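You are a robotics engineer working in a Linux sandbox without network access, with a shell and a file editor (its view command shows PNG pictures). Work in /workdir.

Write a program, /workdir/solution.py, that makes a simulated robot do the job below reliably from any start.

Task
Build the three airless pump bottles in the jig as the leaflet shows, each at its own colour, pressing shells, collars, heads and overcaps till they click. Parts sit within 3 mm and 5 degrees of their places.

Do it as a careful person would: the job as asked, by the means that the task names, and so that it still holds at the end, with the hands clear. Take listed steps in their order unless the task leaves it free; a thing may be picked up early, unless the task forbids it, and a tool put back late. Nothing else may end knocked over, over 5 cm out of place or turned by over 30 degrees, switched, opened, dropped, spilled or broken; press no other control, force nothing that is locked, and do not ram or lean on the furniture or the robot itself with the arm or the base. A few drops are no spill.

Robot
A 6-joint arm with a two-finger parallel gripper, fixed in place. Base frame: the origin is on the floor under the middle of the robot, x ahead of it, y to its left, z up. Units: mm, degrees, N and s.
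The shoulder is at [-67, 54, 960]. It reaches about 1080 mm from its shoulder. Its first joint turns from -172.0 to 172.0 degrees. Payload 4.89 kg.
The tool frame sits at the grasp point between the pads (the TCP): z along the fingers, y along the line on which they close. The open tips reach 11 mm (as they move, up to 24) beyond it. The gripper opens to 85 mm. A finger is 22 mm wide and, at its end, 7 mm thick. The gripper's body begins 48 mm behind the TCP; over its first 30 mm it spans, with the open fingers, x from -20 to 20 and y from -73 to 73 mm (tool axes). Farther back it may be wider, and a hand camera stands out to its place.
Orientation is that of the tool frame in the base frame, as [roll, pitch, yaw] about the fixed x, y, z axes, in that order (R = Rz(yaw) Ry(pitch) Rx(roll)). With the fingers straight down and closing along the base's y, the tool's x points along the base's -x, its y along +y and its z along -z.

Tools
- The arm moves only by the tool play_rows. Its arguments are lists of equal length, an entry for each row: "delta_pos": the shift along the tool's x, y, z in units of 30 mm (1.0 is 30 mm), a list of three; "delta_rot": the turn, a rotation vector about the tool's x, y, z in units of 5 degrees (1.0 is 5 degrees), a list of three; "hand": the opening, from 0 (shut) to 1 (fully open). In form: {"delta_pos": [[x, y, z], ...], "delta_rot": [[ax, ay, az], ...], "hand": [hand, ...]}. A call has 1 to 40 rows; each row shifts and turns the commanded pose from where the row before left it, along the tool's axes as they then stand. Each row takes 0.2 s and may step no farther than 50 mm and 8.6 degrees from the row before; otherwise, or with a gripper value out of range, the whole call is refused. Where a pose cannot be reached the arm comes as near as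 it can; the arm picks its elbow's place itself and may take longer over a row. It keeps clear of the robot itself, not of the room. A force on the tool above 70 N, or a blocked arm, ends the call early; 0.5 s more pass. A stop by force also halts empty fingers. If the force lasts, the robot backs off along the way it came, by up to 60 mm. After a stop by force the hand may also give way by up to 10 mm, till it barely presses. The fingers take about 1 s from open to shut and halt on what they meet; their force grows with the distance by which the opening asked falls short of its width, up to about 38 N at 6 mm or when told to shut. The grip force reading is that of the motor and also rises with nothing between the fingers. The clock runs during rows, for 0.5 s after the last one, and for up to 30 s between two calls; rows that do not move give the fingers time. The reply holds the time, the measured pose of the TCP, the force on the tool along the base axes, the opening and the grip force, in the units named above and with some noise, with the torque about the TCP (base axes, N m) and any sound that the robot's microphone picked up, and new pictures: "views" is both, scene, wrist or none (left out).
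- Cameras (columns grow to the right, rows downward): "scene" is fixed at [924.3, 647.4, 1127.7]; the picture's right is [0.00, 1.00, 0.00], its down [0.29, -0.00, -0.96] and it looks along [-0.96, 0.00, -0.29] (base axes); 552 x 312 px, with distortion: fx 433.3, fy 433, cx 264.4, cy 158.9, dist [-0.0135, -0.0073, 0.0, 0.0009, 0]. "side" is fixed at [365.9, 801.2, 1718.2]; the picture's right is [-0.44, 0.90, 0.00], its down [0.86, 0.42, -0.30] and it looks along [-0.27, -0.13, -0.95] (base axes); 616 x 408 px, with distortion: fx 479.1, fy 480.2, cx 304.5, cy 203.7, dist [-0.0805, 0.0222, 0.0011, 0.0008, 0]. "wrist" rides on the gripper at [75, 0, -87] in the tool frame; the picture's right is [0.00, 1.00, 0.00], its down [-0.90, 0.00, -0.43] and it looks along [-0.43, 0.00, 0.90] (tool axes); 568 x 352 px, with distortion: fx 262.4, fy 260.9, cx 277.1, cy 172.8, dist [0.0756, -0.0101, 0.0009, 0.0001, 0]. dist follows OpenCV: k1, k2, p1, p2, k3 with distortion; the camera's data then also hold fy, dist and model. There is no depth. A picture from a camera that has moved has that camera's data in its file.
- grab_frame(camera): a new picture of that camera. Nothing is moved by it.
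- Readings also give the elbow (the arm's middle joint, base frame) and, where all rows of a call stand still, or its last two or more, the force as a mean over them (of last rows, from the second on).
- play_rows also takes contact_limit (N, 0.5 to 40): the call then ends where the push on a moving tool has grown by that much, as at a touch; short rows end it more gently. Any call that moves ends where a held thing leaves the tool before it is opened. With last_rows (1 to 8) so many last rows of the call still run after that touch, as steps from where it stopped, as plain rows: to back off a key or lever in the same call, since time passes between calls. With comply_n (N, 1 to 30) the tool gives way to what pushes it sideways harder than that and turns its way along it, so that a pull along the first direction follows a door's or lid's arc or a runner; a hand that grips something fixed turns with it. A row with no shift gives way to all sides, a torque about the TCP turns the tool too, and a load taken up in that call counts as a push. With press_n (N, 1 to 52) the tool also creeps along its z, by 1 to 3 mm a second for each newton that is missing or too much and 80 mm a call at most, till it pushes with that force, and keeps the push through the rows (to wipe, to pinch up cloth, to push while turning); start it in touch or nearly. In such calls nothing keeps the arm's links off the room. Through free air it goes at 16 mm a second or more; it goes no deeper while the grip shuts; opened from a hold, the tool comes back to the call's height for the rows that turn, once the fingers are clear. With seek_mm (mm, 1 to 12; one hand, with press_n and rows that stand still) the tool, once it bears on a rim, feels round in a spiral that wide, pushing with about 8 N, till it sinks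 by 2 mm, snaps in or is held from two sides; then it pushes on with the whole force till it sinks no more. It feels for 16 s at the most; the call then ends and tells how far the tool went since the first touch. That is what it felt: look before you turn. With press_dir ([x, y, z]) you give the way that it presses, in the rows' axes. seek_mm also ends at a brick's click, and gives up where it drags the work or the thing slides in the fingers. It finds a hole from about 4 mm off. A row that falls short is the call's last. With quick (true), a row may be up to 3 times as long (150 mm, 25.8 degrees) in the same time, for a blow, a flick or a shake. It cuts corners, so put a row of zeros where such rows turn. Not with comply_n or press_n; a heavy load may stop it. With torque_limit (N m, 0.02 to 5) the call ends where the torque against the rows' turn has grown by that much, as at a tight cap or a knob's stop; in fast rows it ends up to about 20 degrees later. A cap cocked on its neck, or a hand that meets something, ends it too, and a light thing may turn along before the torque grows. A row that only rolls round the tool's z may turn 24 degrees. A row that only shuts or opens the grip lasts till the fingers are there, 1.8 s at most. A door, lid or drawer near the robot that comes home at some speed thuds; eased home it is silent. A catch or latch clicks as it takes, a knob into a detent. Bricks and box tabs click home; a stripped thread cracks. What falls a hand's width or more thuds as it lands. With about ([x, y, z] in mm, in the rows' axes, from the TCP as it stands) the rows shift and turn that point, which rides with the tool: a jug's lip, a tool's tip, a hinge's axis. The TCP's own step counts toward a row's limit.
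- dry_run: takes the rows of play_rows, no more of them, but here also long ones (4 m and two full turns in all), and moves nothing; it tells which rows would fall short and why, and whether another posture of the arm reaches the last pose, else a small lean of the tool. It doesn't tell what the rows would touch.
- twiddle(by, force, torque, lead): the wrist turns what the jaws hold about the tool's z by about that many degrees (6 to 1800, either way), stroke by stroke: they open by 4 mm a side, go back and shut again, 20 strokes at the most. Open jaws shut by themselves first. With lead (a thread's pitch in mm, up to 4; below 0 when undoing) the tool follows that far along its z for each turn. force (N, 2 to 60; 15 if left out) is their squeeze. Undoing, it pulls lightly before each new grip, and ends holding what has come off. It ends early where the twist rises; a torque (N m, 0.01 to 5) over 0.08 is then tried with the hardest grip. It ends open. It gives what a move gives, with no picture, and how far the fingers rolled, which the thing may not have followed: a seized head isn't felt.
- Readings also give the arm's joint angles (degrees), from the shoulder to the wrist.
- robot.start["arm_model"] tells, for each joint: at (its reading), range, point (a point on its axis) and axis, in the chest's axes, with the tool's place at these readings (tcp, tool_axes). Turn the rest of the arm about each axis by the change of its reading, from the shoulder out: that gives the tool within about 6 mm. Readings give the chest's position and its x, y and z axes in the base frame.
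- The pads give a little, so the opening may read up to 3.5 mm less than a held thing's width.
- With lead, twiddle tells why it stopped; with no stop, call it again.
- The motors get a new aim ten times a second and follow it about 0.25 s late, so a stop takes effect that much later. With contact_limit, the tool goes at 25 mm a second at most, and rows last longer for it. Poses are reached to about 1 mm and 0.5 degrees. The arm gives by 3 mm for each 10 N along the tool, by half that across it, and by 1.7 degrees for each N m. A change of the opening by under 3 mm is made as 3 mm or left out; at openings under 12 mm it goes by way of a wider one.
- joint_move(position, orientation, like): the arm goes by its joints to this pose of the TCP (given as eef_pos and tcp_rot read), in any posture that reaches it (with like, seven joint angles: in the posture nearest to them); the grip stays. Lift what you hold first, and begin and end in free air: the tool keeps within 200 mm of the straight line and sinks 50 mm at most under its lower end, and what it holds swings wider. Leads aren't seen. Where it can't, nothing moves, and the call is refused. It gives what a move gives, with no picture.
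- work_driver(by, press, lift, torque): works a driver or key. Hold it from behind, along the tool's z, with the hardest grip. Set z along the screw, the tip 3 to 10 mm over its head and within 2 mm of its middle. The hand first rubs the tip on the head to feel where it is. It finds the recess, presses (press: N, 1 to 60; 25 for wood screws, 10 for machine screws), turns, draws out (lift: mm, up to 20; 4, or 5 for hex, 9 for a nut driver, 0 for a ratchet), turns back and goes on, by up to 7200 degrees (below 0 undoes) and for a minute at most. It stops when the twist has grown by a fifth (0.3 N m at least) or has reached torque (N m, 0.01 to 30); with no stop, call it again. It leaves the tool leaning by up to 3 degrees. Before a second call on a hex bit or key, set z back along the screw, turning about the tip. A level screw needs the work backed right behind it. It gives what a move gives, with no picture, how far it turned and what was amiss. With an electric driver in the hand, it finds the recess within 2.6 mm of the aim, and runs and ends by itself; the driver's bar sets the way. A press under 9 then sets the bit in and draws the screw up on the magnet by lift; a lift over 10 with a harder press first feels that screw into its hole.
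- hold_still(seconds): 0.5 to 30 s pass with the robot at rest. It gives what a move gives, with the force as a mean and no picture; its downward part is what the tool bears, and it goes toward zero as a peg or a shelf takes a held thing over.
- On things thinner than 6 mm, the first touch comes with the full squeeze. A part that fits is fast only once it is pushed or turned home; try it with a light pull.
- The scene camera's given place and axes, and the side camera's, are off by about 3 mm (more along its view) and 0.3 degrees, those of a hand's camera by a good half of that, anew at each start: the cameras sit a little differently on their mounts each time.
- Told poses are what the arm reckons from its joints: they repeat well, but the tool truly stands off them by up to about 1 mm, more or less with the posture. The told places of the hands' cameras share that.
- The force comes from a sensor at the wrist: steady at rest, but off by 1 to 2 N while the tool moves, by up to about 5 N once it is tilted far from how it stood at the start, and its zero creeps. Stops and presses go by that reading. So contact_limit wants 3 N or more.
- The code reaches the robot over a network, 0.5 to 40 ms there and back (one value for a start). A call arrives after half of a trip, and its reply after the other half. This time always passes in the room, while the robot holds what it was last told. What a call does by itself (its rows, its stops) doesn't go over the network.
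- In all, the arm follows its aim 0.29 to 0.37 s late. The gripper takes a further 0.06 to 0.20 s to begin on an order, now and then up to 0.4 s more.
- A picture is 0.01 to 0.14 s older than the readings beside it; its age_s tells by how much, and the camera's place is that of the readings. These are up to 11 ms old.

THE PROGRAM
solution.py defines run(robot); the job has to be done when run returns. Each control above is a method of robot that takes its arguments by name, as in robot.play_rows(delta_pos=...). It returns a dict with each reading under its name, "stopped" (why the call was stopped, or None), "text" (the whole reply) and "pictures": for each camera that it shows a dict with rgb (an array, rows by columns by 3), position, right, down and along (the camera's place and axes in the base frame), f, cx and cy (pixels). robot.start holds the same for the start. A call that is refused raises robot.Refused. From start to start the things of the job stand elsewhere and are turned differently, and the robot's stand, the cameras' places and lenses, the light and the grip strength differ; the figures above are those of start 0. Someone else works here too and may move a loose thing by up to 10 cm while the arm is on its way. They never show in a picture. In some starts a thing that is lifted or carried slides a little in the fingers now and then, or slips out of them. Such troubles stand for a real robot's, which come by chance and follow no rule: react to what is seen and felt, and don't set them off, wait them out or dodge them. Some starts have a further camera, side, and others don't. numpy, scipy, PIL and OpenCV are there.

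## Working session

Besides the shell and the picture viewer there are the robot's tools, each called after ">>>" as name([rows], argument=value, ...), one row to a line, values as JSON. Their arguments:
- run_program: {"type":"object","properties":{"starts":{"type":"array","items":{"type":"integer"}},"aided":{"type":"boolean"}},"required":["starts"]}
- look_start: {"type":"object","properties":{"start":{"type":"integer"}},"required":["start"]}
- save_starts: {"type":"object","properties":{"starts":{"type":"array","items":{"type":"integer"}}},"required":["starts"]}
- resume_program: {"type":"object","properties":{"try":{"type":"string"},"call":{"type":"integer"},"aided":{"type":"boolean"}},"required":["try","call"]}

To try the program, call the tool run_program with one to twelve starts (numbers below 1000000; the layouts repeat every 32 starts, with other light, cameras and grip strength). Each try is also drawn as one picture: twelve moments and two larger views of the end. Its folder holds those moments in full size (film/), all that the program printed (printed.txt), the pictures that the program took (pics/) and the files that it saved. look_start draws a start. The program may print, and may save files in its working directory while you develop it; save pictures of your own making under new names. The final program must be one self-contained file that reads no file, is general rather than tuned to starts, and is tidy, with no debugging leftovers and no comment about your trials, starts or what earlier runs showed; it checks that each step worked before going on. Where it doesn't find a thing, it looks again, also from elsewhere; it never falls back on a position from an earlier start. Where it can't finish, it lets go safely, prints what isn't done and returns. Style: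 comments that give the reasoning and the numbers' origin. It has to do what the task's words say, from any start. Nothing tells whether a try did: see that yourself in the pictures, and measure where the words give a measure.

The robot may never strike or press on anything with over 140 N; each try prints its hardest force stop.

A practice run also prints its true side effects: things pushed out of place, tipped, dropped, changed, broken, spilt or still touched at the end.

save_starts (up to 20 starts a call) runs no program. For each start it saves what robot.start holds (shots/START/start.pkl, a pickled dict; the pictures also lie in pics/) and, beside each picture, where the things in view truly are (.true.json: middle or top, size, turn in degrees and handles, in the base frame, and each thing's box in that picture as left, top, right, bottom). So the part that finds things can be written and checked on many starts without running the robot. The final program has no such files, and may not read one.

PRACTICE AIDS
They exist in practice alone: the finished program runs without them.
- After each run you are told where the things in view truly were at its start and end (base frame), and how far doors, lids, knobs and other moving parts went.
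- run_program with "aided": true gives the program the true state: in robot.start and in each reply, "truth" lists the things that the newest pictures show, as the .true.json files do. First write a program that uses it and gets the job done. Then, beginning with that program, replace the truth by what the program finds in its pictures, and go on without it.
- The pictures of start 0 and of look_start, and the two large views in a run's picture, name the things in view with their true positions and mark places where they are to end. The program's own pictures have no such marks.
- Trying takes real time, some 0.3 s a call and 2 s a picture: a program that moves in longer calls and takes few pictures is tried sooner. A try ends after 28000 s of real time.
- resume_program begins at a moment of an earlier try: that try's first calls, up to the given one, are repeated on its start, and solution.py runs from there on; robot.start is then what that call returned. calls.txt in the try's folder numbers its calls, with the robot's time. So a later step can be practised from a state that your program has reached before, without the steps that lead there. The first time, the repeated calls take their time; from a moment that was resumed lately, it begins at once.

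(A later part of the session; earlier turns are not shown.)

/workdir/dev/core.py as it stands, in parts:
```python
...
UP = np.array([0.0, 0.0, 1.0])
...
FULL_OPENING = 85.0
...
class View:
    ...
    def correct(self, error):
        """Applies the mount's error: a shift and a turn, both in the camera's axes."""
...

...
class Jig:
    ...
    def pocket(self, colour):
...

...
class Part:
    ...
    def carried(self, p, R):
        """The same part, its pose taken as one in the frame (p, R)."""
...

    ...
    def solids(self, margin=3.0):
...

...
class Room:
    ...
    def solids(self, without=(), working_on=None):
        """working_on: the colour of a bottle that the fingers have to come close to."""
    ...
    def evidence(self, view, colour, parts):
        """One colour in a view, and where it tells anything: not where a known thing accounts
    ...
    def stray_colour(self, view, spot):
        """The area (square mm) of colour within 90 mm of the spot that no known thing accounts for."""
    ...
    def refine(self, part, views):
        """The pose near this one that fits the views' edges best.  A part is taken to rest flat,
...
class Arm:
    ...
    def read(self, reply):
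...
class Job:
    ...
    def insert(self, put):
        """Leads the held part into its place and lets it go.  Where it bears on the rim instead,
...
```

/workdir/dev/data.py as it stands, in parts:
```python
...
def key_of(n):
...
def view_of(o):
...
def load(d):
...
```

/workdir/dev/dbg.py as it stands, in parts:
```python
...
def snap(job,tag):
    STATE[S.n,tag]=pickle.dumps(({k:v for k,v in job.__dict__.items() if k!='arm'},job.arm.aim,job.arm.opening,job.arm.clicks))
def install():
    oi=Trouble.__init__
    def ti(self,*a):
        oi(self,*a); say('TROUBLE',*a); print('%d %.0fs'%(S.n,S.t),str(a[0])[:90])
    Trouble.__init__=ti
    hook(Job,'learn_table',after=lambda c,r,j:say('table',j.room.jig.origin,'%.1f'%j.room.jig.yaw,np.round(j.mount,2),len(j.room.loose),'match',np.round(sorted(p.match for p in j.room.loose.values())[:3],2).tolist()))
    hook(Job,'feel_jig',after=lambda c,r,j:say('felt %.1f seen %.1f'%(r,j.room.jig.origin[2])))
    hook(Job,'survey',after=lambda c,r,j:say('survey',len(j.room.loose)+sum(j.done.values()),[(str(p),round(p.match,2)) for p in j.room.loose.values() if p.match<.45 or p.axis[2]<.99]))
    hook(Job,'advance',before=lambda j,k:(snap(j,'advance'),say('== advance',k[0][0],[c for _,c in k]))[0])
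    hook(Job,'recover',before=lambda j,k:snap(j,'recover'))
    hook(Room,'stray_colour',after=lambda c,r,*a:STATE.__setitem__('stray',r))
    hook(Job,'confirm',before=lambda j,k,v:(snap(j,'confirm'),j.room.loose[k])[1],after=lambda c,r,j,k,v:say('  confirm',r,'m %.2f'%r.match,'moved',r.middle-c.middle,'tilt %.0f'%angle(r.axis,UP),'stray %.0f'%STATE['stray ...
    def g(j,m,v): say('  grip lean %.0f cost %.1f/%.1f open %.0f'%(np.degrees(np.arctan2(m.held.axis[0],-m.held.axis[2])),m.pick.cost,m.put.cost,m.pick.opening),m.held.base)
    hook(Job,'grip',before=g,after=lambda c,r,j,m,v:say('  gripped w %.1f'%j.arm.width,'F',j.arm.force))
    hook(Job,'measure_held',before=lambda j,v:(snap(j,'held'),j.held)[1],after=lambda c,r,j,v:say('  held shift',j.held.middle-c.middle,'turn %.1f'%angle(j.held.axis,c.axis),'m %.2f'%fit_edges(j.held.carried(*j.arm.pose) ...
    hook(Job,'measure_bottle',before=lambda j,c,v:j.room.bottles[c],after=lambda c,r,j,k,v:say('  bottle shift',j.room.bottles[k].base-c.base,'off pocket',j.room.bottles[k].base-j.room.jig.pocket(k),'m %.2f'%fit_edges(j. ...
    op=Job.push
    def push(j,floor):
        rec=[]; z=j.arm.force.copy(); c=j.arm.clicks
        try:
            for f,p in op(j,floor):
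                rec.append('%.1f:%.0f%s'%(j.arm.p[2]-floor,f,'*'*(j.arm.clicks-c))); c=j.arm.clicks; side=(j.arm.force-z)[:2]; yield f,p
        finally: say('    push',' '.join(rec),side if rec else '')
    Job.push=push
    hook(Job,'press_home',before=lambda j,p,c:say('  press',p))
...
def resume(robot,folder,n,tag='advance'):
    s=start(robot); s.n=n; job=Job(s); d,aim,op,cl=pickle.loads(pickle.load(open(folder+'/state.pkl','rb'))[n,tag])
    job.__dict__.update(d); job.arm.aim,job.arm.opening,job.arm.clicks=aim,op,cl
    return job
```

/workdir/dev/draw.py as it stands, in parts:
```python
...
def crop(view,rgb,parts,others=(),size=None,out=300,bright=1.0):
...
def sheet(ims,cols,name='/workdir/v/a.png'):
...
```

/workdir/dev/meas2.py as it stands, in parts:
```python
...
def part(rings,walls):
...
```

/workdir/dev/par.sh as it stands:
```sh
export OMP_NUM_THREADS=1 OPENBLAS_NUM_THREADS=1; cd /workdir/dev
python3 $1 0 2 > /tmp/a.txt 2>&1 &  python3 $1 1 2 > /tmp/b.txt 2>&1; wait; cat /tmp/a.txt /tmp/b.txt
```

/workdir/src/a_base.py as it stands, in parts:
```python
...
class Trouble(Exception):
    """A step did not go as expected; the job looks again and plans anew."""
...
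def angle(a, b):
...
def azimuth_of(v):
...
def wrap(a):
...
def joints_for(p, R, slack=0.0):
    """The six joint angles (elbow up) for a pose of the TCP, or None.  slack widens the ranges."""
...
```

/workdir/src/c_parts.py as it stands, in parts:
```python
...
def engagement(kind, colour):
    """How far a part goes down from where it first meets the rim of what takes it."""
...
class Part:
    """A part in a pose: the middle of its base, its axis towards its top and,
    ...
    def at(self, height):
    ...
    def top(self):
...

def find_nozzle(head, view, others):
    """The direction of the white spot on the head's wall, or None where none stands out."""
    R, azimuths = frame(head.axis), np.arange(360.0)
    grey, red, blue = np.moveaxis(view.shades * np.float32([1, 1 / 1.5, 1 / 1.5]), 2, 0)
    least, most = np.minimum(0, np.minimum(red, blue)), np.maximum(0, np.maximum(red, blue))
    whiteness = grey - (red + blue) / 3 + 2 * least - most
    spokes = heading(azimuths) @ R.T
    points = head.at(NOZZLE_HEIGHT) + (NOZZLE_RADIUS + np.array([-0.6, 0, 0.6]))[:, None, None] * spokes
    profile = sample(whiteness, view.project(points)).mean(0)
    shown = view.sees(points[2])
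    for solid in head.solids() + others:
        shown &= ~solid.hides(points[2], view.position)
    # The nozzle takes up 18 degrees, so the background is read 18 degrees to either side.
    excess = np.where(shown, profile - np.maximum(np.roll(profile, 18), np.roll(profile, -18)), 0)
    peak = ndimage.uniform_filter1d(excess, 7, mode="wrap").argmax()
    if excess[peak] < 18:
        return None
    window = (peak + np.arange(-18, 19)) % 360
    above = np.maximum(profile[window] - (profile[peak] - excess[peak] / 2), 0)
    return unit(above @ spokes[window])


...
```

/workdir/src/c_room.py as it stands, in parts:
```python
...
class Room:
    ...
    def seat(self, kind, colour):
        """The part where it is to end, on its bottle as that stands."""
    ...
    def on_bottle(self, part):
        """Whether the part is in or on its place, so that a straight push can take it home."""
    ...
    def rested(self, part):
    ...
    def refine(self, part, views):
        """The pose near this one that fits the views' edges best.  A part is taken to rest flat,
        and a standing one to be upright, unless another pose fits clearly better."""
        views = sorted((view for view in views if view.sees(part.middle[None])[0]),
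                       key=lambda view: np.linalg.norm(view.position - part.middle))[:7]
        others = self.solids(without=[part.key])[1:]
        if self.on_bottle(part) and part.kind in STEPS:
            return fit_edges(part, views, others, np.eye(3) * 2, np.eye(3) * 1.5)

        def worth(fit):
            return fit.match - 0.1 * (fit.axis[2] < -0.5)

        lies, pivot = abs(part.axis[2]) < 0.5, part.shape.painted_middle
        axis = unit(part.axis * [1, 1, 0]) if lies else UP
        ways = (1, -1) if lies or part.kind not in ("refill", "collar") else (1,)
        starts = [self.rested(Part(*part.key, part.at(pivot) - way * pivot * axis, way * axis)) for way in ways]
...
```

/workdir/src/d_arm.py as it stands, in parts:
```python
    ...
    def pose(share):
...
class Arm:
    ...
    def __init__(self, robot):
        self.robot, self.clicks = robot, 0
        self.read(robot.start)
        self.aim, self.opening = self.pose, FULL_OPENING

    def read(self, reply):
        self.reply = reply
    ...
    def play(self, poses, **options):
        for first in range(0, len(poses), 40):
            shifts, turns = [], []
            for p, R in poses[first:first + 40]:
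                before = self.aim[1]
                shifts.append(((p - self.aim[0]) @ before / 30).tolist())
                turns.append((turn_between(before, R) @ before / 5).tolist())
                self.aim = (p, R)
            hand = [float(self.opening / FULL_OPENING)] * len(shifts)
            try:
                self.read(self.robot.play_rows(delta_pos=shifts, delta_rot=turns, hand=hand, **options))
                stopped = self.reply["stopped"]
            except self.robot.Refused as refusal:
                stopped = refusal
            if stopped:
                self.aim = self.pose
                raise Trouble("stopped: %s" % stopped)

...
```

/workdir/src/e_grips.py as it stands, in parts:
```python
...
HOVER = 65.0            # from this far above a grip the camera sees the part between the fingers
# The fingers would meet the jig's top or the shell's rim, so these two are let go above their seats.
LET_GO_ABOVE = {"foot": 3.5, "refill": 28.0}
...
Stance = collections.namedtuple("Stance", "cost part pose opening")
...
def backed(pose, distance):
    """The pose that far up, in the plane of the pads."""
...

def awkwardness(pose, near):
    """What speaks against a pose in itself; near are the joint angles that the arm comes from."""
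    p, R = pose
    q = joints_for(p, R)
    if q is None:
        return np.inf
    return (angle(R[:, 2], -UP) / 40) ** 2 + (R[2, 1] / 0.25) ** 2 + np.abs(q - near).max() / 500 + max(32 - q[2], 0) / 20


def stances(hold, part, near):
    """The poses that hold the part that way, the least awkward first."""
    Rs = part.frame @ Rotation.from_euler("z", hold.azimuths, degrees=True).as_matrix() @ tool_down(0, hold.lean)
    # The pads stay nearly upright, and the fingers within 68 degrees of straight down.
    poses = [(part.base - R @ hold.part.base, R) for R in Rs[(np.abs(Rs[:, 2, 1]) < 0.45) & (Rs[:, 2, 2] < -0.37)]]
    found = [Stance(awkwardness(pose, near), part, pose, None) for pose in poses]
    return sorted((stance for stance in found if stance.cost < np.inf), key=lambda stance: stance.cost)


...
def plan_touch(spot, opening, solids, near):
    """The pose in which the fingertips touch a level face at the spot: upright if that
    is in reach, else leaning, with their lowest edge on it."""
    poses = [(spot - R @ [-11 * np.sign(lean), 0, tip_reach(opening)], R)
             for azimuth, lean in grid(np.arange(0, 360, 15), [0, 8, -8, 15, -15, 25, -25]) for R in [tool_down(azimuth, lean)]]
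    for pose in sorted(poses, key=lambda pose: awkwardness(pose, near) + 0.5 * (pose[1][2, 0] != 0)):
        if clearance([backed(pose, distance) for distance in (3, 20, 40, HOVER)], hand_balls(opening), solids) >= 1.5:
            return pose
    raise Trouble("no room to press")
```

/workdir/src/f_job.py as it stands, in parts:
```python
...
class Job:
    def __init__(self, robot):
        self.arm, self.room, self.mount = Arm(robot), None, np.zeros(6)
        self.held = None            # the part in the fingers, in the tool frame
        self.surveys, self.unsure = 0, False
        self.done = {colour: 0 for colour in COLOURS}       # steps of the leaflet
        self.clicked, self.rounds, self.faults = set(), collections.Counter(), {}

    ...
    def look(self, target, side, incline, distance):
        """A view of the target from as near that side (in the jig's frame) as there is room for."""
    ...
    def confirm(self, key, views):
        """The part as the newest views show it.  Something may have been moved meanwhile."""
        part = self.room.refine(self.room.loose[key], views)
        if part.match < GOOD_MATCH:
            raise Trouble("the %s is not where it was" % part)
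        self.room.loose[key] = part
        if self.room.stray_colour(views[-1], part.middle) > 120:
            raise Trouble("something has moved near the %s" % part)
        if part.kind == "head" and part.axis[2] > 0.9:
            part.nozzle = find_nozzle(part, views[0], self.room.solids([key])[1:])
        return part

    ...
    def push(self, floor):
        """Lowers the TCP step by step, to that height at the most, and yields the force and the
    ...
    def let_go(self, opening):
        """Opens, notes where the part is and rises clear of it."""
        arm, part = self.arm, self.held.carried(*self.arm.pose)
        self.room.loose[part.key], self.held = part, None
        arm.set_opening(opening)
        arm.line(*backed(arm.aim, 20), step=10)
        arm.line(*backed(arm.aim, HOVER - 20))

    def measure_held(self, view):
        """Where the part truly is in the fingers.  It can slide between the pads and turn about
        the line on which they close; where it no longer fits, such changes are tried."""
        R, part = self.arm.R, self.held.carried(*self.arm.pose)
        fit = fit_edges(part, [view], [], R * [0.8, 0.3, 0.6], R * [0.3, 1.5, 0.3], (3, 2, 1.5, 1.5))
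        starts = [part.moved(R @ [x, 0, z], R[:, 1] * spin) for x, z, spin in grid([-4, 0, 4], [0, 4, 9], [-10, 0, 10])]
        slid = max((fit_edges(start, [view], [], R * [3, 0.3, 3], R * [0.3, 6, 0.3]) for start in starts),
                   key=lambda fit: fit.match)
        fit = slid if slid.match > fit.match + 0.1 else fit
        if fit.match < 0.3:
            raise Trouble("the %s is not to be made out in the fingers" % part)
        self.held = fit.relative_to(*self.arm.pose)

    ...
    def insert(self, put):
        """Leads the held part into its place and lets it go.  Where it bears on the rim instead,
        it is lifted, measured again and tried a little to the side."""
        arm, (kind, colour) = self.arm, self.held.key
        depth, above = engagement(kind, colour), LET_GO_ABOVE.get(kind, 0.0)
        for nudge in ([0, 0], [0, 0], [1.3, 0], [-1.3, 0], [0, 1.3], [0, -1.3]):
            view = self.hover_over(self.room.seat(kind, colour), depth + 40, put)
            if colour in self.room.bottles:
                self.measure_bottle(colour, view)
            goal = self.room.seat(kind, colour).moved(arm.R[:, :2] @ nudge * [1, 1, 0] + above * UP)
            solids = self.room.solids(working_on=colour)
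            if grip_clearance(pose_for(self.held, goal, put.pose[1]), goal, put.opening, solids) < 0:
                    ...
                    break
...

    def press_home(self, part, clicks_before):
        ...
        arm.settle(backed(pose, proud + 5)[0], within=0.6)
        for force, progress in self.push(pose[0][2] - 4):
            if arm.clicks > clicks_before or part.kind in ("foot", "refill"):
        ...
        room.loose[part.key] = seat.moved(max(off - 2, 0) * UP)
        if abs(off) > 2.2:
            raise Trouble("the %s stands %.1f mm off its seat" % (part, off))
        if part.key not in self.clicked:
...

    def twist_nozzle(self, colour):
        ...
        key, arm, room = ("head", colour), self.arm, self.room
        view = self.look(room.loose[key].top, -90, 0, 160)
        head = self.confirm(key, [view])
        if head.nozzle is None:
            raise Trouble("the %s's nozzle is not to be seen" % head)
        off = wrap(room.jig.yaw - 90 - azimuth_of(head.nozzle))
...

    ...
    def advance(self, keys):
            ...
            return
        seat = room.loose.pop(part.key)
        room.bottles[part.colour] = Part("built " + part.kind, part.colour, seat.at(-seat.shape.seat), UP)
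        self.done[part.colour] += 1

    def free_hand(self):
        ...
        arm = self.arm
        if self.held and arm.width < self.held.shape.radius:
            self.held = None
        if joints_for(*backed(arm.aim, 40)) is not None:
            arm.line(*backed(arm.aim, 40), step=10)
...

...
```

View /workdir/runs/014_start0/film.png

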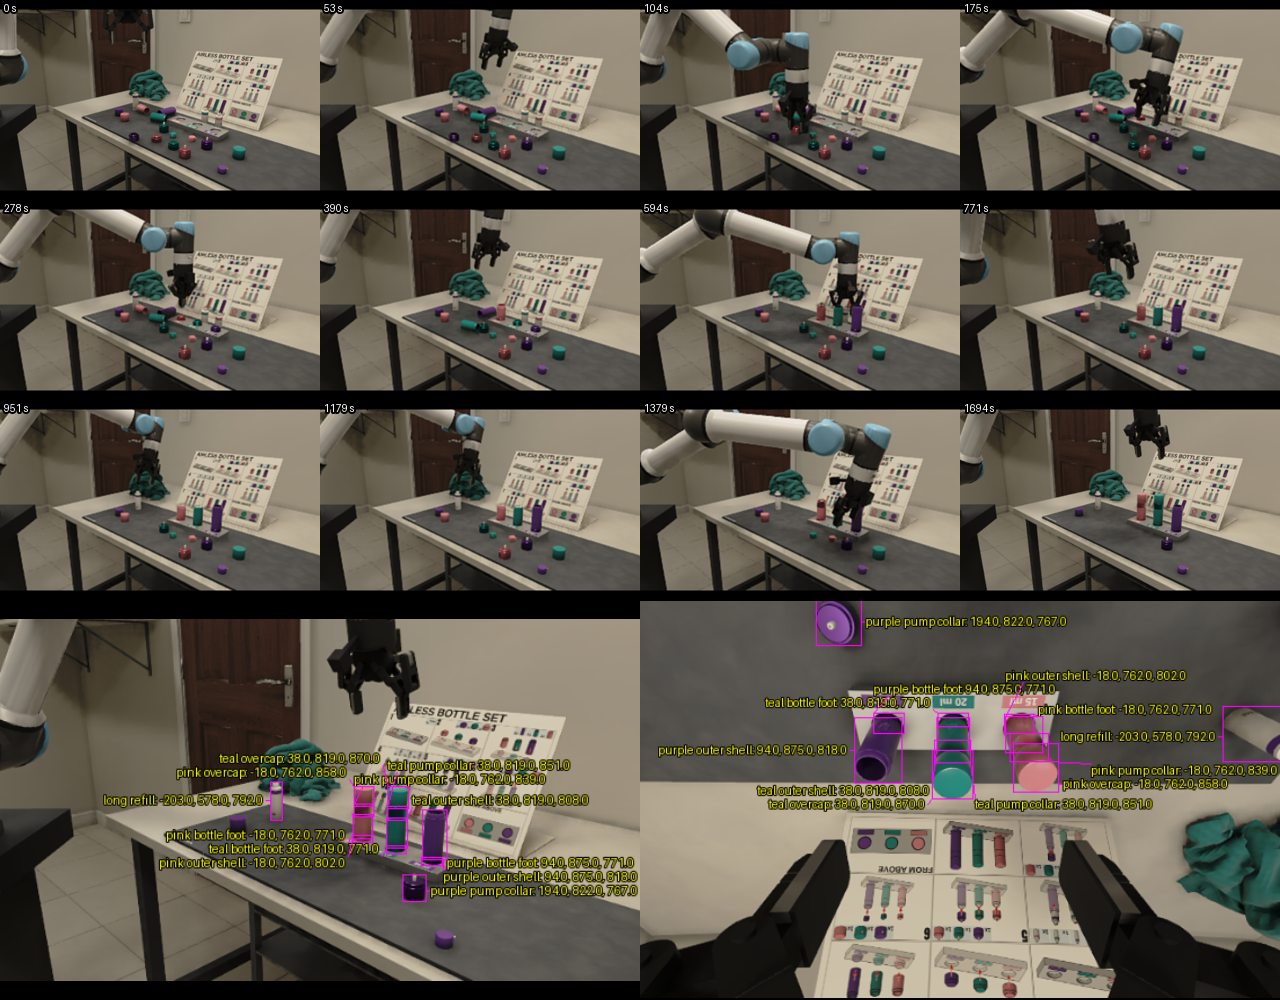

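```bash
cd /workdir; awk '$1>770' runs/014_start0/trace.txt | cut -c1-170 | grep -v "gripped\|== adv\| press "; ls runs/014_start0/pics | sed -n '1,12p' | tr '\n' ' '; ls runs/014_start0/pics | wc -l; du -sh runs/014_start0
```

```text
 773 1246.5 survey 18 []
 775 1257.7   confirm pink collar m 0.74 moved [0.1 0.2 0.1] tilt 0 stray 0 err [-0.1 -0.7 -0.1] dtilt 0.0 
 775 1257.7   grip lean 0 cost 0.0/0.0 open 52 [ 0.   0.  27.1]
 777 1262.5   confirm pink collar m 0.65 moved [-0.1 -0.1 -0.1] tilt 0 stray 0 err [-0.2 -0.9 -0.2] dtilt 0.0 
 787 1277.2   held shift [-0.2  0.3 -0. ] turn 0.3 m 0.58 err [-0.5 -0.6  0.1] dtilt 0.5
 787 1277.2   bottle shift [-0.4  1.1  0. ] off pocket [0.2 0.4 0. ] m 0.56
 794 1284.4     push 11.3:0 10.7:6 10.0:10 9.5:16 [-0.5 -1.9]
 798 1289.2   held shift [-0.2  0.2 -0.2] turn 3.6 m 0.57 err [-0.6 -0.7 -0.5] dtilt -0.8
 798 1289.2   bottle shift [ 0.3 -0.4  0. ] off pocket [0.5 0.  0. ] m 0.59
 809 1300.0     push 12.2:0 10.2:4 9.7:9 4.9:6 3.8:11 3.3:16 [-0.2 -0.1]
 814 1305.7   confirm pink collar m 0.66 moved [ 0.8 -0.9  0.4] tilt 0 stray 0 err [ 0.4 -0.7  1.1] dtilt 0.4 
 826 1317.5       ! heard: snap 
 827 1318.4     push 8.5:0 5.3:0 5.0:7 4.6:12 4.4:17 3.4:20* 3.3:26 [ 0.  -1.5]
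 831 1324.9   confirm teal collar m 0.75 moved [ 0.2  0.5 -0. ] tilt 0 stray 0 err [-0.3 -0.7 -0.1] dtilt 0.0 
 831 1324.9   grip lean 0 cost 0.1/0.0 open 52 [ 0.   0.  27.1]
 833 1329.3   confirm teal collar m 0.65 moved [-0.2 -0.4 -0.1] tilt 0 stray 0 err [-0.4 -1.1 -0.1] dtilt 0.0 
 842 1342.2   held shift [ 0.1  0.5 -0.2] turn 0.3 m 0.58 err [-0.2 -0.8  0. ] dtilt 0.2
 842 1342.2   bottle shift [-0.4  1.6  0. ] off pocket [0.5 0.9 0. ] m 0.54
 853 1353.0     push 11.7:-0 11.1:6 5.7:2 4.5:9 4.2:12 4.1:18 [-0.6 -0.3]
 858 1358.9   confirm teal collar m 0.67 moved [ 0.7 -0.6 -1.1] tilt 0 stray 0 err [-0.3 -0.3  0.3] dtilt 0.2 
 870 1370.6       ! heard: snap 
 871 1371.5     push 8.5:1 5.3:2 4.9:7 4.7:13 4.5:17 3.4:20* 3.6:25 [ 0.2 -2. ]
 875 1380.1   confirm pink head m 0.87 moved [ 0.3  0.1 -0. ] tilt 0 stray 0 err [-0.6 -0.7 -0. ] dtilt 0.0 dnoz -0.4 noz 115.6
 875 1380.1   grip lean 0 cost 0.1/0.2 open 40 [ 0.   0.  29.1]
 877 1385.5   confirm pink head m 0.85 moved [-0.1  0.   0.1] tilt 0 stray 0 err [-0.7 -0.7  0. ] dtilt 0.1 dnoz -0.8 noz 115.2
 884 1399.1   held shift [0.2 0.3 0.2] turn 1.5 m 0.69 err [ 0.9 -0.4 -0.4] dtilt 0.9 dnoz -1.0
 884 1399.1   bottle shift [0.2 1.3 0. ] off pocket [1.4 0.7 0. ] m 0.66
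 894 1408.9       ! heard: snap 
 895 1409.8     push 9.6:0 5.9:0 3.9:4 3.5:11 2.7:13* 2.6:18 [-0.7 -0.7]
 900 1415.5   confirm pink head m 0.86 moved [ 0.2 -0.2  0. ] tilt 1 stray 0 err [0.6 0.1 0.3] dtilt 1.0 dnoz -84.4 noz -83.4
 908 1423.7     push 6.9:1 3.8:1 3.5:8 3.1:12 2.9:17 [0.1 0.1]
 912 1428.9   confirm pink head m 0.69 moved [-0.4  0.5  2.1] tilt 0 stray 0 err [-0.7 -0.4  2. ] dtilt 0.0 
 912 1428.9 TROUBLE the pink head's nozzle is not to be seen
 931 1463.8 survey 18 []
 933 1473.8   confirm teal head m 0.86 moved [0.2 0.1 0.2] tilt 0 stray 0 err [-0.5 -1.   0. ] dtilt 0.0 dnoz -0.8 noz 25.1
 933 1473.8   grip lean 0 cost 0.1/0.0 open 40 [ 0.   0.  29.1]
 935 1478.5   confirm teal head m 0.67 moved [-0.  0.  0.] tilt 0 stray 0 err [-0.6 -0.9  0. ] dtilt 0.1 dnoz -0.9 noz 25.0
 945 1491.8   held shift [-0.9  0.5  1.3] turn 2.8 m 0.67 err [-0.1  0.7 -1.3] dtilt 2.8 dnoz -0.0
 945 1491.8   bottle shift [-0.1  0.7  0. ] off pocket [0.8 1.1 0. ] m 0.69
 954 1500.6     push 9.7:0 6.0:0 3.3:3 3.0:9 2.9:12 2.2:16 [0. 0.]
 959 1506.3   confirm teal head m 0.72 moved [ 0.  -0.4  1.1] tilt 0 stray 0 err [-0.6 -0.2  0.3] dtilt 0.4 dnoz -1.1 noz 0.9
 969 1516.2       ! heard: snap 
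 970 1517.1     push 8.1:0 5.1:2 4.8:8 4.2:13 4.1:17 3.9:20 3.0:24* 2.9:29 [-1.2 -1.5]
 974 1523.6   confirm teal head m 0.67 moved [0.2 0.4 2. ] tilt 0 stray 0 err [-0.4 -0.8  1.9] dtilt 0.0 dnoz 0.4 noz 2.4
 974 1523.6   grip lean 0 cost 0.0/0.0 open 40 [ 0.   0.  22.1]
 976 1527.2   confirm teal head m 0.64 moved [ 0.2 -0.1 -0.2] tilt 0 stray 0 err [-0.2 -1.   1.7] dtilt 0.3 dnoz 0.6 noz 2.6
 989 1543.7   confirm pink head m 0.72 moved [0.4 0.5 1. ] tilt 0 stray 0 err [-0.3 -0.8  1.2] dtilt 0.3 dnoz -0.6 noz 0.3
1001 1556.2     push 7.9:0 3.9:-0 3.5:7 3.4:11 3.3:15 3.1:20 [ 0.  -1.1]
1005 1561.9   confirm pink head m 0.63 moved [0.3 0.3 1.2] tilt 0 stray 0 err [-0.  -0.6  1.1] dtilt 0.0 dnoz -0.6 noz 0.3
1007 1564.6   confirm teal head m 0.77 moved [0.  0.6 0.3] tilt 0 stray 0 err [-0.2 -0.6  2. ] dtilt 0.3 dnoz -1.3 noz -2.3
1015 1573.5     push 8.6:0 5.0:0 3.6:5 3.4:10 3.3:14 3.2:19 [ 0.1 -1.2]
1019 1579.2   confirm teal head m 0.64 moved [-0.3 -0.   1.2] tilt 0 stray 0 err [-0.5 -0.7  1.1] dtilt 0.0 dnoz 0.4 noz -0.6
1021 1584.0   confirm pink overcap m 0.83 moved [-0.2  0.3  0.3] tilt 0 stray 0 err [-0.3 -0.6  0.8] dtilt 0.0 
1021 1584.0   grip lean 0 cost 0.1/0.0 open 52 [ 0.   0.  31.1]
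1023 1588.6   confirm pink overcap m 0.76 moved [ 0.  -0.1 -0.1] tilt 0 stray 0 err [-0.3 -0.7  0.7] dtilt 0.1 
1033 1603.4   held shift [0.3 0.8 0.1] turn 0.3 m 0.57 err [-0.1  0.1 -0.1] dtilt 0.3
1033 1603.4   bottle shift [-0.9 -0.1  0. ] off pocket [0.8 0.5 1.2] m 0.66
1043 1613.2       ! heard: snap 
1044 1614.1     push 8.9:1 4.5:0 3.1:5 2.9:10 1.7:14* 1.6:17 [ 0.4 -1. ]
1049 1620.1   confirm pink overcap m 0.82 moved [ 0.2 -0.6  1.1] tilt 0 stray 0 err [ 0.2 -1.3  0.7] dtilt 0.3 
1057 1628.9     push 7.3:1 3.6:0 2.6:4 2.4:9 2.2:13 1.9:18 [-0.3 -0.8]
1061 1638.1   confirm teal overcap m 0.86 moved [0.5 0.3 0.7] tilt 0 stray 0 err [ 0.2 -0.4  0.7] dtilt 0.0 
1061 1638.1   grip lean 8 cost 0.2/0.1 open 52 [-2.2  0.  31. ]
1063 1643.5   confirm teal overcap m 0.69 moved [ 0.  -0.1  0.3] tilt 0 stray 0 err [ 0.2 -0.5  1. ] dtilt 0.0 
1071 1657.7   held shift [0.1 0.6 0.1] turn 0.3 m 0.81 err [-0.1  0.2  0.3] dtilt 0.4
1071 1657.7   bottle shift [-0.   0.3  0. ] off pocket [0.7 1.3 1.2] m 0.63
1082 1668.5     push 9.2:-0 5.3:-0 3.6:6 3.4:11 3.4:15 3.1:20 [ 0.  -0.2]
1087 1674.2   confirm teal overcap m 0.70 moved [-0.4  0.3  0.3] tilt 0 stray 0 err [-0.6  0.   0.7] dtilt 0.3 
1096 1683.4       ! heard: snap 
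1097 1684.3     push 7.6:-0 3.9:0 3.5:6 3.5:10 3.0:15 2.8:18 1.8:22* 2.0:21 [-1.2 -0.7]
000_scene.json 000_scene.png 000_side.json 000_side.png 000_wrist.json 000_wrist.png 002_wrist.json 002_wrist.png 005_wrist.json 005_wrist.png 007_wrist.json 007_wrist.png 398
69M	runs/014_start0
```

```bash
cd /workdir/dev; cat > rl.py <<'E'
"""replay helpers for whole runs"""
from data import *
from draw import *
class Run:
    def __init__(s,d):
        s.d=d=d if d.startswith('/') else '/workdir/runs/'+d
        s.log=pickle.load(open(d+'/log.pkl','rb')); s.state=pickle.load(open(d+'/state.pkl','rb'))
        s.keys=[k for k in s.state if isinstance(k,tuple)]; s.off=0
    def job(s,n,tag=None):
        k=max((k for k in s.keys if k[0]<=n and tag in (None,k[1])),key=lambda k:k[0]); return pickle.loads(s.state[k])[0]
    def rgb(s,n): return cv2.imread('%s/pics/%03d_wrist.png'%(s.d,n))[...,::-1]
    def view(s,n):
        o=dict(s.log[n-s.off]); o['pictures']={'wrist':dict(o['pictures']['wrist'],rgb=s.rgb(n))}
        v=view_of(o); v.correct(s.job(max(n,60))['mount']); return v
    def truth(s,n): return {key_of(t['name']):t for t in s.log[n-s.off].get('truth',[])}
    def shots(s): return [n for n,o in enumerate(s.log) if 'wrist' in o['pictures']]
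E
cat > /tmp/w.py <<'E'
import sys; sys.path.insert(0,'/workdir/dev')
from rl import *
r=Run('014_start0'); ims=[]
for n,key in ((59,('foot','pink')),(912,('head','pink')),(974,('head','teal'))):
    j=r.job(n); room=j['room']; v=r.view(n); p=room.refine(room.loose[key],[v]); print(p.base-room.loose[key].base,p.match,angle(p.axis,UP))
    ims.append(crop(v,r.rgb(n),[p],room.solids([key])[1:],out=320,size=130 if n==59 else None))
n=787; j=r.job(n); v=r.view(n); h=j['held'].carried(*v.hand[:2]); ims.append(crop(v,r.rgb(n),[h,j['room'].bottles['pink']],h.solids(),out=320,size=170))
for n in (174,289,884,945):
    j=r.job(n); v=r.view(n); h=j['held'].carried(*v.hand[:2]); ims.append(crop(v,r.rgb(n),[h,j['room'].bottles[h.colour]],h.solids(),out=320,size=200 if n<300 else 130))
sheet(ims,4)
E
python3 /tmp/w.py
```

```text
[ WARN:0@0.792] global loadsave.cpp:275 findDecoder imread_('/workdir/runs/014_start0/pics/059_wrist.png'): can't open/read file: check file path/integrity
Traceback (most recent call last):
  File "/tmp/w.py", line 5, in <module>
    j=r.job(n); room=j['room']; v=r.view(n); p=room.refine(room.loose[key],[v]); print(p.base-room.loose[key].base,p.match,angle(p.axis,UP))
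                                  ~~~~~~^^^
  File "/workdir/dev/rl.py", line 13, in view
    o=dict(s.log[n-s.off]); o['pictures']={'wrist':dict(o['pictures']['wrist'],rgb=s.rgb(n))}
                                                                                   ~~~~~^^^
  File "/workdir/dev/rl.py", line 11, in rgb
    def rgb(s,n): return cv2.imread('%s/pics/%03d_wrist.png'%(s.d,n))[...,::-1]
                         ~~~~~~~~~~~~~~~~~~~~~~~~~~~~~~~~~~~~~~~~~~~~^^^^^^^^^^
TypeError: 'NoneType' object is not subscriptable
```

View /workdir/v/a.png

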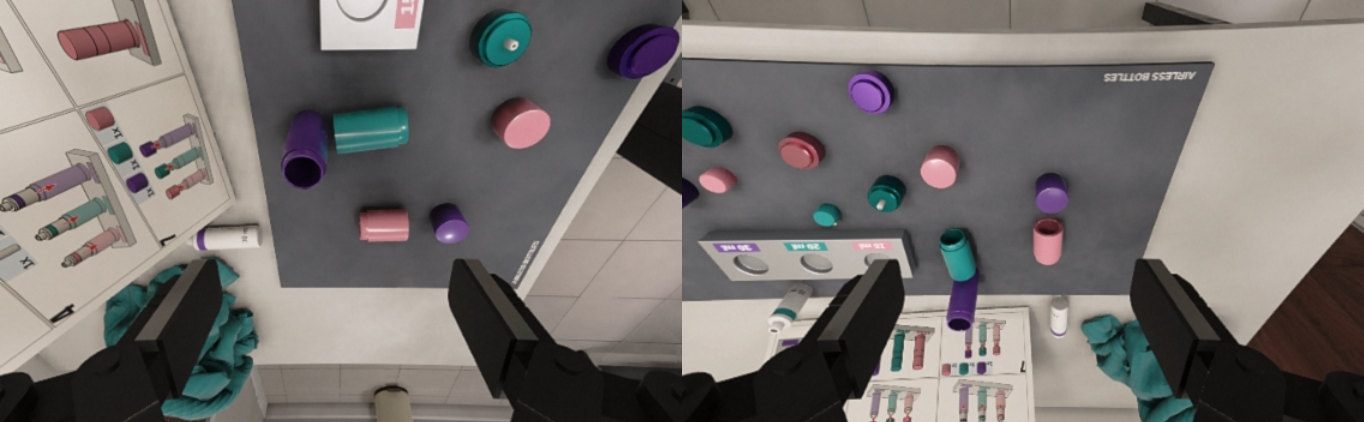

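```bash
cd /workdir/dev; ls ../runs/014_start0/pics | grep wrist.png | sed 's/_wrist.png//' | sort -n | head -30 | tr '\n' ' '; echo; python3 -c "
from rl import *
r=Run('014_start0'); print(r.shots()[:30], len(r.shots()))"; ls ../runs/014_start0/pics | grep -c wrist.png; sed -n 1,12p ../runs/014_start0/calls.txt; tail -2 ../runs/014_start0/calls.txt
```

```text
000 002 005 007 010 013 015 018 020 023 025 028 031 033 045 048 060 075 079 081 084 086 089 091 093 096 099 102 104 116 
[0, 2, 4, 6, 8, 10, 12, 14, 16, 18, 20, 22, 24, 26, 34, 36, 46, 59, 62, 64, 66, 68, 70, 72, 74, 76, 78, 80, 82, 92] 197
197
1 3.6 s play_rows
2 4.5 s play_rows
3 9.7 s play_rows
4 10.6 s play_rows
5 14.5 s play_rows
6 15.4 s play_rows
7 19.3 s play_rows
8 20.2 s play_rows
9 22.8 s play_rows
10 23.7 s play_rows
11 26.9 s play_rows
12 27.8 s play_rows
1101 1693.0 s play_rows
1102 1693.9 s play_rows
```

```bash
cd /workdir/dev; python3 - <<'E'
s=open('rl.py').read()
s=s.replace("def rgb(s,n): return cv2.imread('%s/pics/%03d_wrist.png'%(s.d,n))[...,::-1]","def rgb(s,n): return cv2.imread(sorted(glob.glob(s.d+'/pics/*_wrist.png'),key=lambda f:int(f.split('/')[-1][:-10]))[s.shots().index(n-s.off)])[...,::-1]")
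open('rl.py','w').write(s)
E
python3 /tmp/w.py
```

```text
[-0.   0.2 -0.5] 0.7447159831127526 0.2710249379552795
[-0.4  0.5  2.1] 0.6861592579203715 0.03603891240344347
[0.2 0.4 2. ] 0.6677552312658385 0.032813978963994045
```

View /workdir/v/a.png

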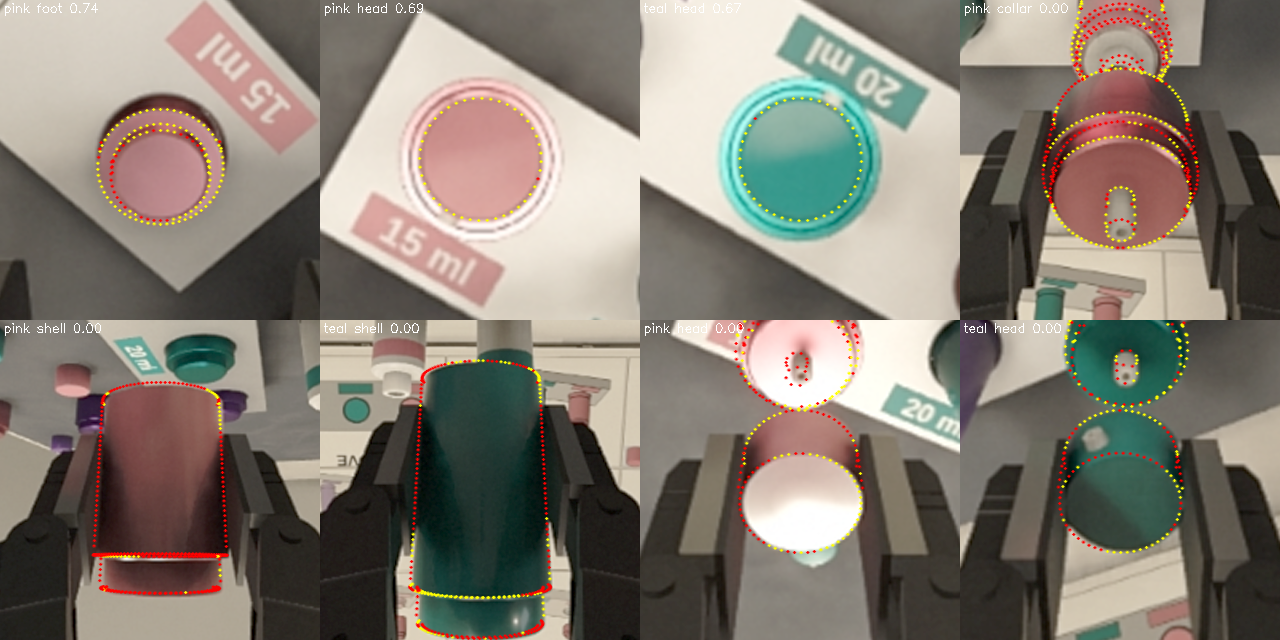

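```bash
cd /workdir/dev; cat > /tmp/w.py <<'E'
import sys; sys.path.insert(0,'/workdir/dev')
from rl import *
r=Run('014_start0'); ims=[]
for n,key in ((59,('foot','pink')),(189,('shell','pink'))):
    j=r.job(n); room=j['room']; v=r.view(n); p=room.refine(room.loose[key],[v]); room.loose[key]=p
    st=sum(room.evidence(v,c,room.loose.values())[0] for c in COLOURS)>.6
    im=np.ascontiguousarray(r.rgb(n)[...,::-1]); im[st]=(0,255,255); ims.append(im); print(room.stray_colour(v,p.middle))
sheet(ims,2)
E
python3 /tmp/w.py
```

```text
434.024893073547
39.3196840636849
```

View /workdir/v/a.png

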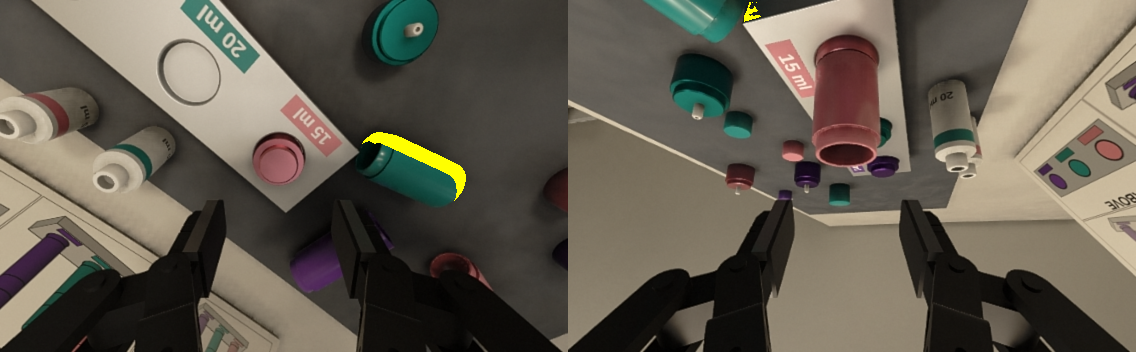

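```bash
cd /workdir/dev; cat > moves.py <<'E'
from rl import *
def moves(d):
    r=Run(d); last={}
    for n in r.shots():
        o=r.log[n]
        for k,t in r.truth(n).items():
            c=np.array(t['centre'])
            if k in last and np.linalg.norm(c-last[k][0])>1.8 and c[2]<800 and last[k][0][2]<800 and np.linalg.norm((c-o['eef_pos'])[:2])>0:
                print(k,'calls %d..%d'%(last[k][1],n),last[k][0],'->',c,'tilt',t['tilt'])
            if k: last[k]=(c,n) if k not in last or np.linalg.norm(c-last[k][0])>1.8 else (last[k][0],n)
if __name__=='__main__': moves(sys.argv[1])
E
python3 moves.py 014_start0; python3 - <<'E'
from rl import *
r=Run('014_start0')
for n in range(210,215): o=r.log[n]; print(n,o['time'],o['eef_pos'],o['tcp_rot'],o['width'],o['grasp_force'],o['ft_force'],o['stopped'])
print(r.log[213]['text'][-400:])
E
```

```text
('shell', 'pink') calls 26..34 [-150.  604.  766.] -> [-144.  597.  766.] tilt 90
('shell', 'teal') calls 26..34 [-39. 673. 766.] -> [-29. 668. 766.] tilt 90
('shell', 'teal') calls 204..216 [-29. 668. 766.] -> [ 48. 638. 766.] tilt 90
('refill', 'purple') calls 422..444 [-191.  567.  792.] -> [-203.  578.  792.] tilt 0
('foot', 'pink') calls 798..814 [-20. 762. 771.] -> [-18. 761. 771.] tilt 0
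210 356.5 [-21.3, 682.9, 783.6] [-179.9, -24.9, -115.2] 52.5 0.1 [-0.1, 0.6, -1.2] None
211 358.6 [-21.3, 683.8, 784.1] [-179.9, -24.9, -115.2] 35.6 37.7 [-0.4, 0.2, -1.3] None
212 360.1 [-21.2, 683.9, 813.4] [-179.9, -24.9, -115.2] 35.6 37.9 [-0.3, 0.1, -1.7] None
213 361.7 [-16.0, 693.9, 895.9] [172.0, -22.8, -108.1] 0.0 30.6 [-0.6, 0.0, -1.2] stopped in row 5: the held thing left the tool; the commanded pose is now the measured one
214 363.2 [-10.6, 691.8, 935.8] [171.9, -22.7, -108.1] 0.0 30.4 [0.0, 0.7, -1.2] None
ft_torque: [-0.04, -0.02, 0.08]
width: 0.0
grasp_force: 30.6
joint angles: [81.1, 43.4, 0.0, 63.7, 85.8, 78.5, 8.6]
elbow: [98.0, 289.9, 1269.1]
joints allow a turn about the tool's z of: [160.0, -180.0]
chest position: [0.1, -0.2, 959.9]
chest axes: [[1.0, 0.0, -0.0001], [0.0, 1.0, 0.0], [0.0001, 0.0, 1.0]]
stopped in row 5: the held thing left the tool; the commanded pose is now the measured one
```

```bash
cd /workdir; python3 - <<'E'
def sub(p,*pairs):
    s=open(p).read()
    for a,b in pairs:
        assert a in s,(p,a)
        s=s.replace(a,b)
    open(p,'w').write(s)
open('dev/ed.py','w').write('''def sub(p,*pairs):
    p='/workdir/src/'+p; s=open(p).read()
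    for a,b in pairs:
        assert a in s,(p,a)
        s=s.replace(a,b)
    open(p,'w').write(s)
def cut(p,a,b,new):
    p='/workdir/src/'+p; s=open(p).read(); i=s.index(a); j=s.index(b,i) if b else len(s)
    open(p,'w').write(s[:i]+new+s[j:])
''')
sub('src/e_grips.py',('''def awkwardness(pose, near):
    """What speaks against a pose in itself; near are the joint angles that the arm comes from."""
    p, R = pose
    q = joints_for(p, R)
    if q is None:
        return np.inf
''','''def awkwardness(pose, rise, near):
    """What speaks against a pose that is to be reached from rise mm above, where the arm is
    most stretched; near are the joint angles that it comes from."""
    p, R = backed(pose, rise + 5)
    q = joints_for(p, R)
    if q is None:
        return np.inf
'''),("max(32 - q[2], 0) / 20","max(30 - q[2], 0) / 25"),
("    found = [Stance(awkwardness(pose, near), part, pose, None) for pose in poses]","    rise = max(HOVER, engagement(*part.key) - LET_GO_ABOVE.get(part.kind, 0) + PEEK)\n    found = [Stance(awkwardness(pose, rise, near), part, pose, None) for pose in poses]"),
("awkwardness(pose, near) + 0.5","awkwardness(pose, HOVER, near) + 0.5"),
("# The fingers would meet","PEEK = 40.0             # with this gap it sees a bottle's top past the held part\n# The fingers would meet"))
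sub('src/c_parts.py',('''def find_nozzle(head, view, others):
    """The direction of the white spot on the head's wall, or None where none stands out."""''','''def find_nozzle(head, view, others, facing):
    """The direction of the white spot on the head's wall, or None where none stands out.
    It is sought up to facing degrees from the camera's side."""'''),
('''    for solid in head.solids() + others:
''','''    shown &= np.abs(wrap(azimuths - azimuth_of((view.position - head.base) @ R))) <= facing
    for solid in head.solids() + others:
'''))
sub('src/c_room.py',("np.eye(3) * 2, np.eye(3) * 1.5)","np.diag([2, 2, 0.8]), np.eye(3) * 1.5)"))
sub('src/d_arm.py',('''        self.aim, self.opening = self.pose, FULL_OPENING
''','''        self.aim, self.opening = self.pose, FULL_OPENING
        self.held = None            # the part in the fingers, in the tool frame
'''),('''            if stopped:
''','''            if self.held and self.width < self.held.shape.radius:
                self.held, stopped = None, "the %s slipped out" % self.held
            if stopped:
'''),('raise Trouble("stopped: %s" % stopped)','raise Trouble(str(stopped))'))
sub('src/f_job.py',("        self.held = None            # the part in the fingers, in the tool frame\n",""),
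('''        if self.held and arm.width < self.held.shape.radius:
            self.held = None
''',''),
("depth + 40, put)","depth + PEEK, put)"),
('''        arm, part = self.arm, self.held.carried(*self.arm.pose)
        self.room.loose[part.key], self.held = part, None
''','''        arm, part = self.arm, self.held.carried(*self.arm.pose)
        sticks = self.room.on_bottle(part) and part.kind != "foot"
        self.room.loose[part.key], self.held = part if sticks else self.room.rested(part), None
'''),
("R * [0.8, 0.3, 0.6], R * [0.3, 1.5, 0.3], (3, 2, 1.5, 1.5))","R * [1.2, 1, 0.6], R * [0.3, 0.7, 0.3], (3, 2, 1.5, 1.5))"),
("R * [3, 0.3, 3], R * [0.3, 6, 0.3])","R * [3, 1, 3], R * [0.3, 6, 0.3])"),
("fit.match + 0.1 else fit","fit.match + 0.08 else fit"),
('''            part.nozzle = find_nozzle(part, views[0], self.room.solids([key])[1:])
''','''            # A collar's shine can look like a nozzle, so on a bottle only one in front of its own wall counts.
            facing = 65 if self.room.on_bottle(part) else 180
            part.nozzle = find_nozzle(part, views[0], self.room.solids([key])[1:], facing)
'''),
('''        view = self.look(room.loose[key].top, -90, 0, 160)
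        head = self.confirm(key, [view])
        if head.nozzle is None:
            raise Trouble''','''        for side in (-90, 0, 180, 90):
            view = self.look(room.loose[key].top, side, 35, 160)
            head = self.confirm(key, [view])
            if head.nozzle is not None:
                break
        else:
            raise Trouble'''),
("self.push(pose[0][2] - 4):","self.push(pose[0][2] - 5):"),
('''        if abs(off) > 2.2:
''','''        # Under the press, fingertips and parts give by up to 2 mm.
        if not -3.5 < off < 1.8:
'''),
('''        seat = room.loose.pop(part.key)
        room.bottles[part.colour] = Part("built " + part.kind, part.colour, seat.at(-seat.shape.seat), UP)
''','''        floor = np.r_[room.loose.pop(part.key).top[:2], room.jig.pocket(part.colour)[2]]
        room.bottles[part.colour] = Part("built " + part.kind, part.colour, floor, UP)
'''))
s=open('src/f_job.py').read().replace('self.held','self.arm.held'); open('src/f_job.py','w').write(s)
s=open('dev/dbg.py').read().replace('j.held','j.arm.held').replace("if k!='arm'},","if k!='arm'}|{'held':job.arm.held},").replace("job.__dict__.update(d);","job.arm.held=d.pop('held'); job.__dict__.update(d);").replace("round(p.match,2)","round(float(p.match),2)"); open('dev/dbg.py','w').write(s)
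E
bash dev/build.sh; cd dev; python3 -c "import dbg"; bash par.sh t_plan.py
```

```text
Traceback (most recent call last):
  File "/workdir/dev/t_plan.py", line 18, in <module>
    o,pose=plan_press(room.seat(kind,c),room.solids([],c),near)
           ^^^^^^^^^^
NameError: name 'plan_press' is not defined
Traceback (most recent call last):
  File "/workdir/dev/t_plan.py", line 18, in <module>
    o,pose=plan_press(room.seat(kind,c),room.solids([],c),near)
           ^^^^^^^^^^
NameError: name 'plan_press' is not defined
```

```bash
cd /workdir/dev; sed -i "s/o,pose=plan_press(room.seat(kind,c),room.solids(\[\],c),near)/plan_touch(room.seat(kind,c).top,0.,room.solids([],c),near)/" t_plan.py; bash par.sh t_plan.py
```

```text
start33 t 1.4 max 3.1 pishel L-55 0.9/2.0; teshel L-55 0.9/2.0; pushel L-65 0.7/3.7
start36 t 1.3 max 2.7 pishel L-55 0.8/2.0; teshel L-55 1.1/2.0; pushel L-65 1.3/3.2
start43 t 1.3 max 3.1 pishel L-45 1.4/1.4; teshel L-45 1.7/1.3; PARK purefi L105 1.7/0.2[-1.   0.1  0. ]
start52 t 1.5 max 3.1 pishel L65 3.1/2.9; pushel L45 1.4/1.4; pirefi L-55 3.8/2.0n; PARK puhead L-8 0.1/0.1[0. 0. 1.]
start59 t 1.7 max 7.5 pishel L65 0.6/2.8; PARK teshel L90 0.4/0.1[ 0.4 -0.9  0. ]
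start34 t 1.5 max 4.0 pishel L-45 1.6/1.4; pushel L-45 1.4/1.3
start41 t 1.4 max 2.9 pishel L-45 1.4/1.4; teshel L65 1.9/2.8; pushel L-45 1.3/1.4
start48 t 1.5 max 3.4 pishel L-55 1.0/2.0; PARK pushel L90 0.6/0.2[-0.8 -0.6  0. ]
start57 t 1.4 max 3.3 PARK purefi L105 0.7/0.2[-0.2 -1.   0. ]
start61 t 1.3 max 2.8 pishel L65 2.0/2.8n; teshel L65 0.6/2.9; pushel L55 0.9/2.2; terefi L-35 0.8/0.8
```

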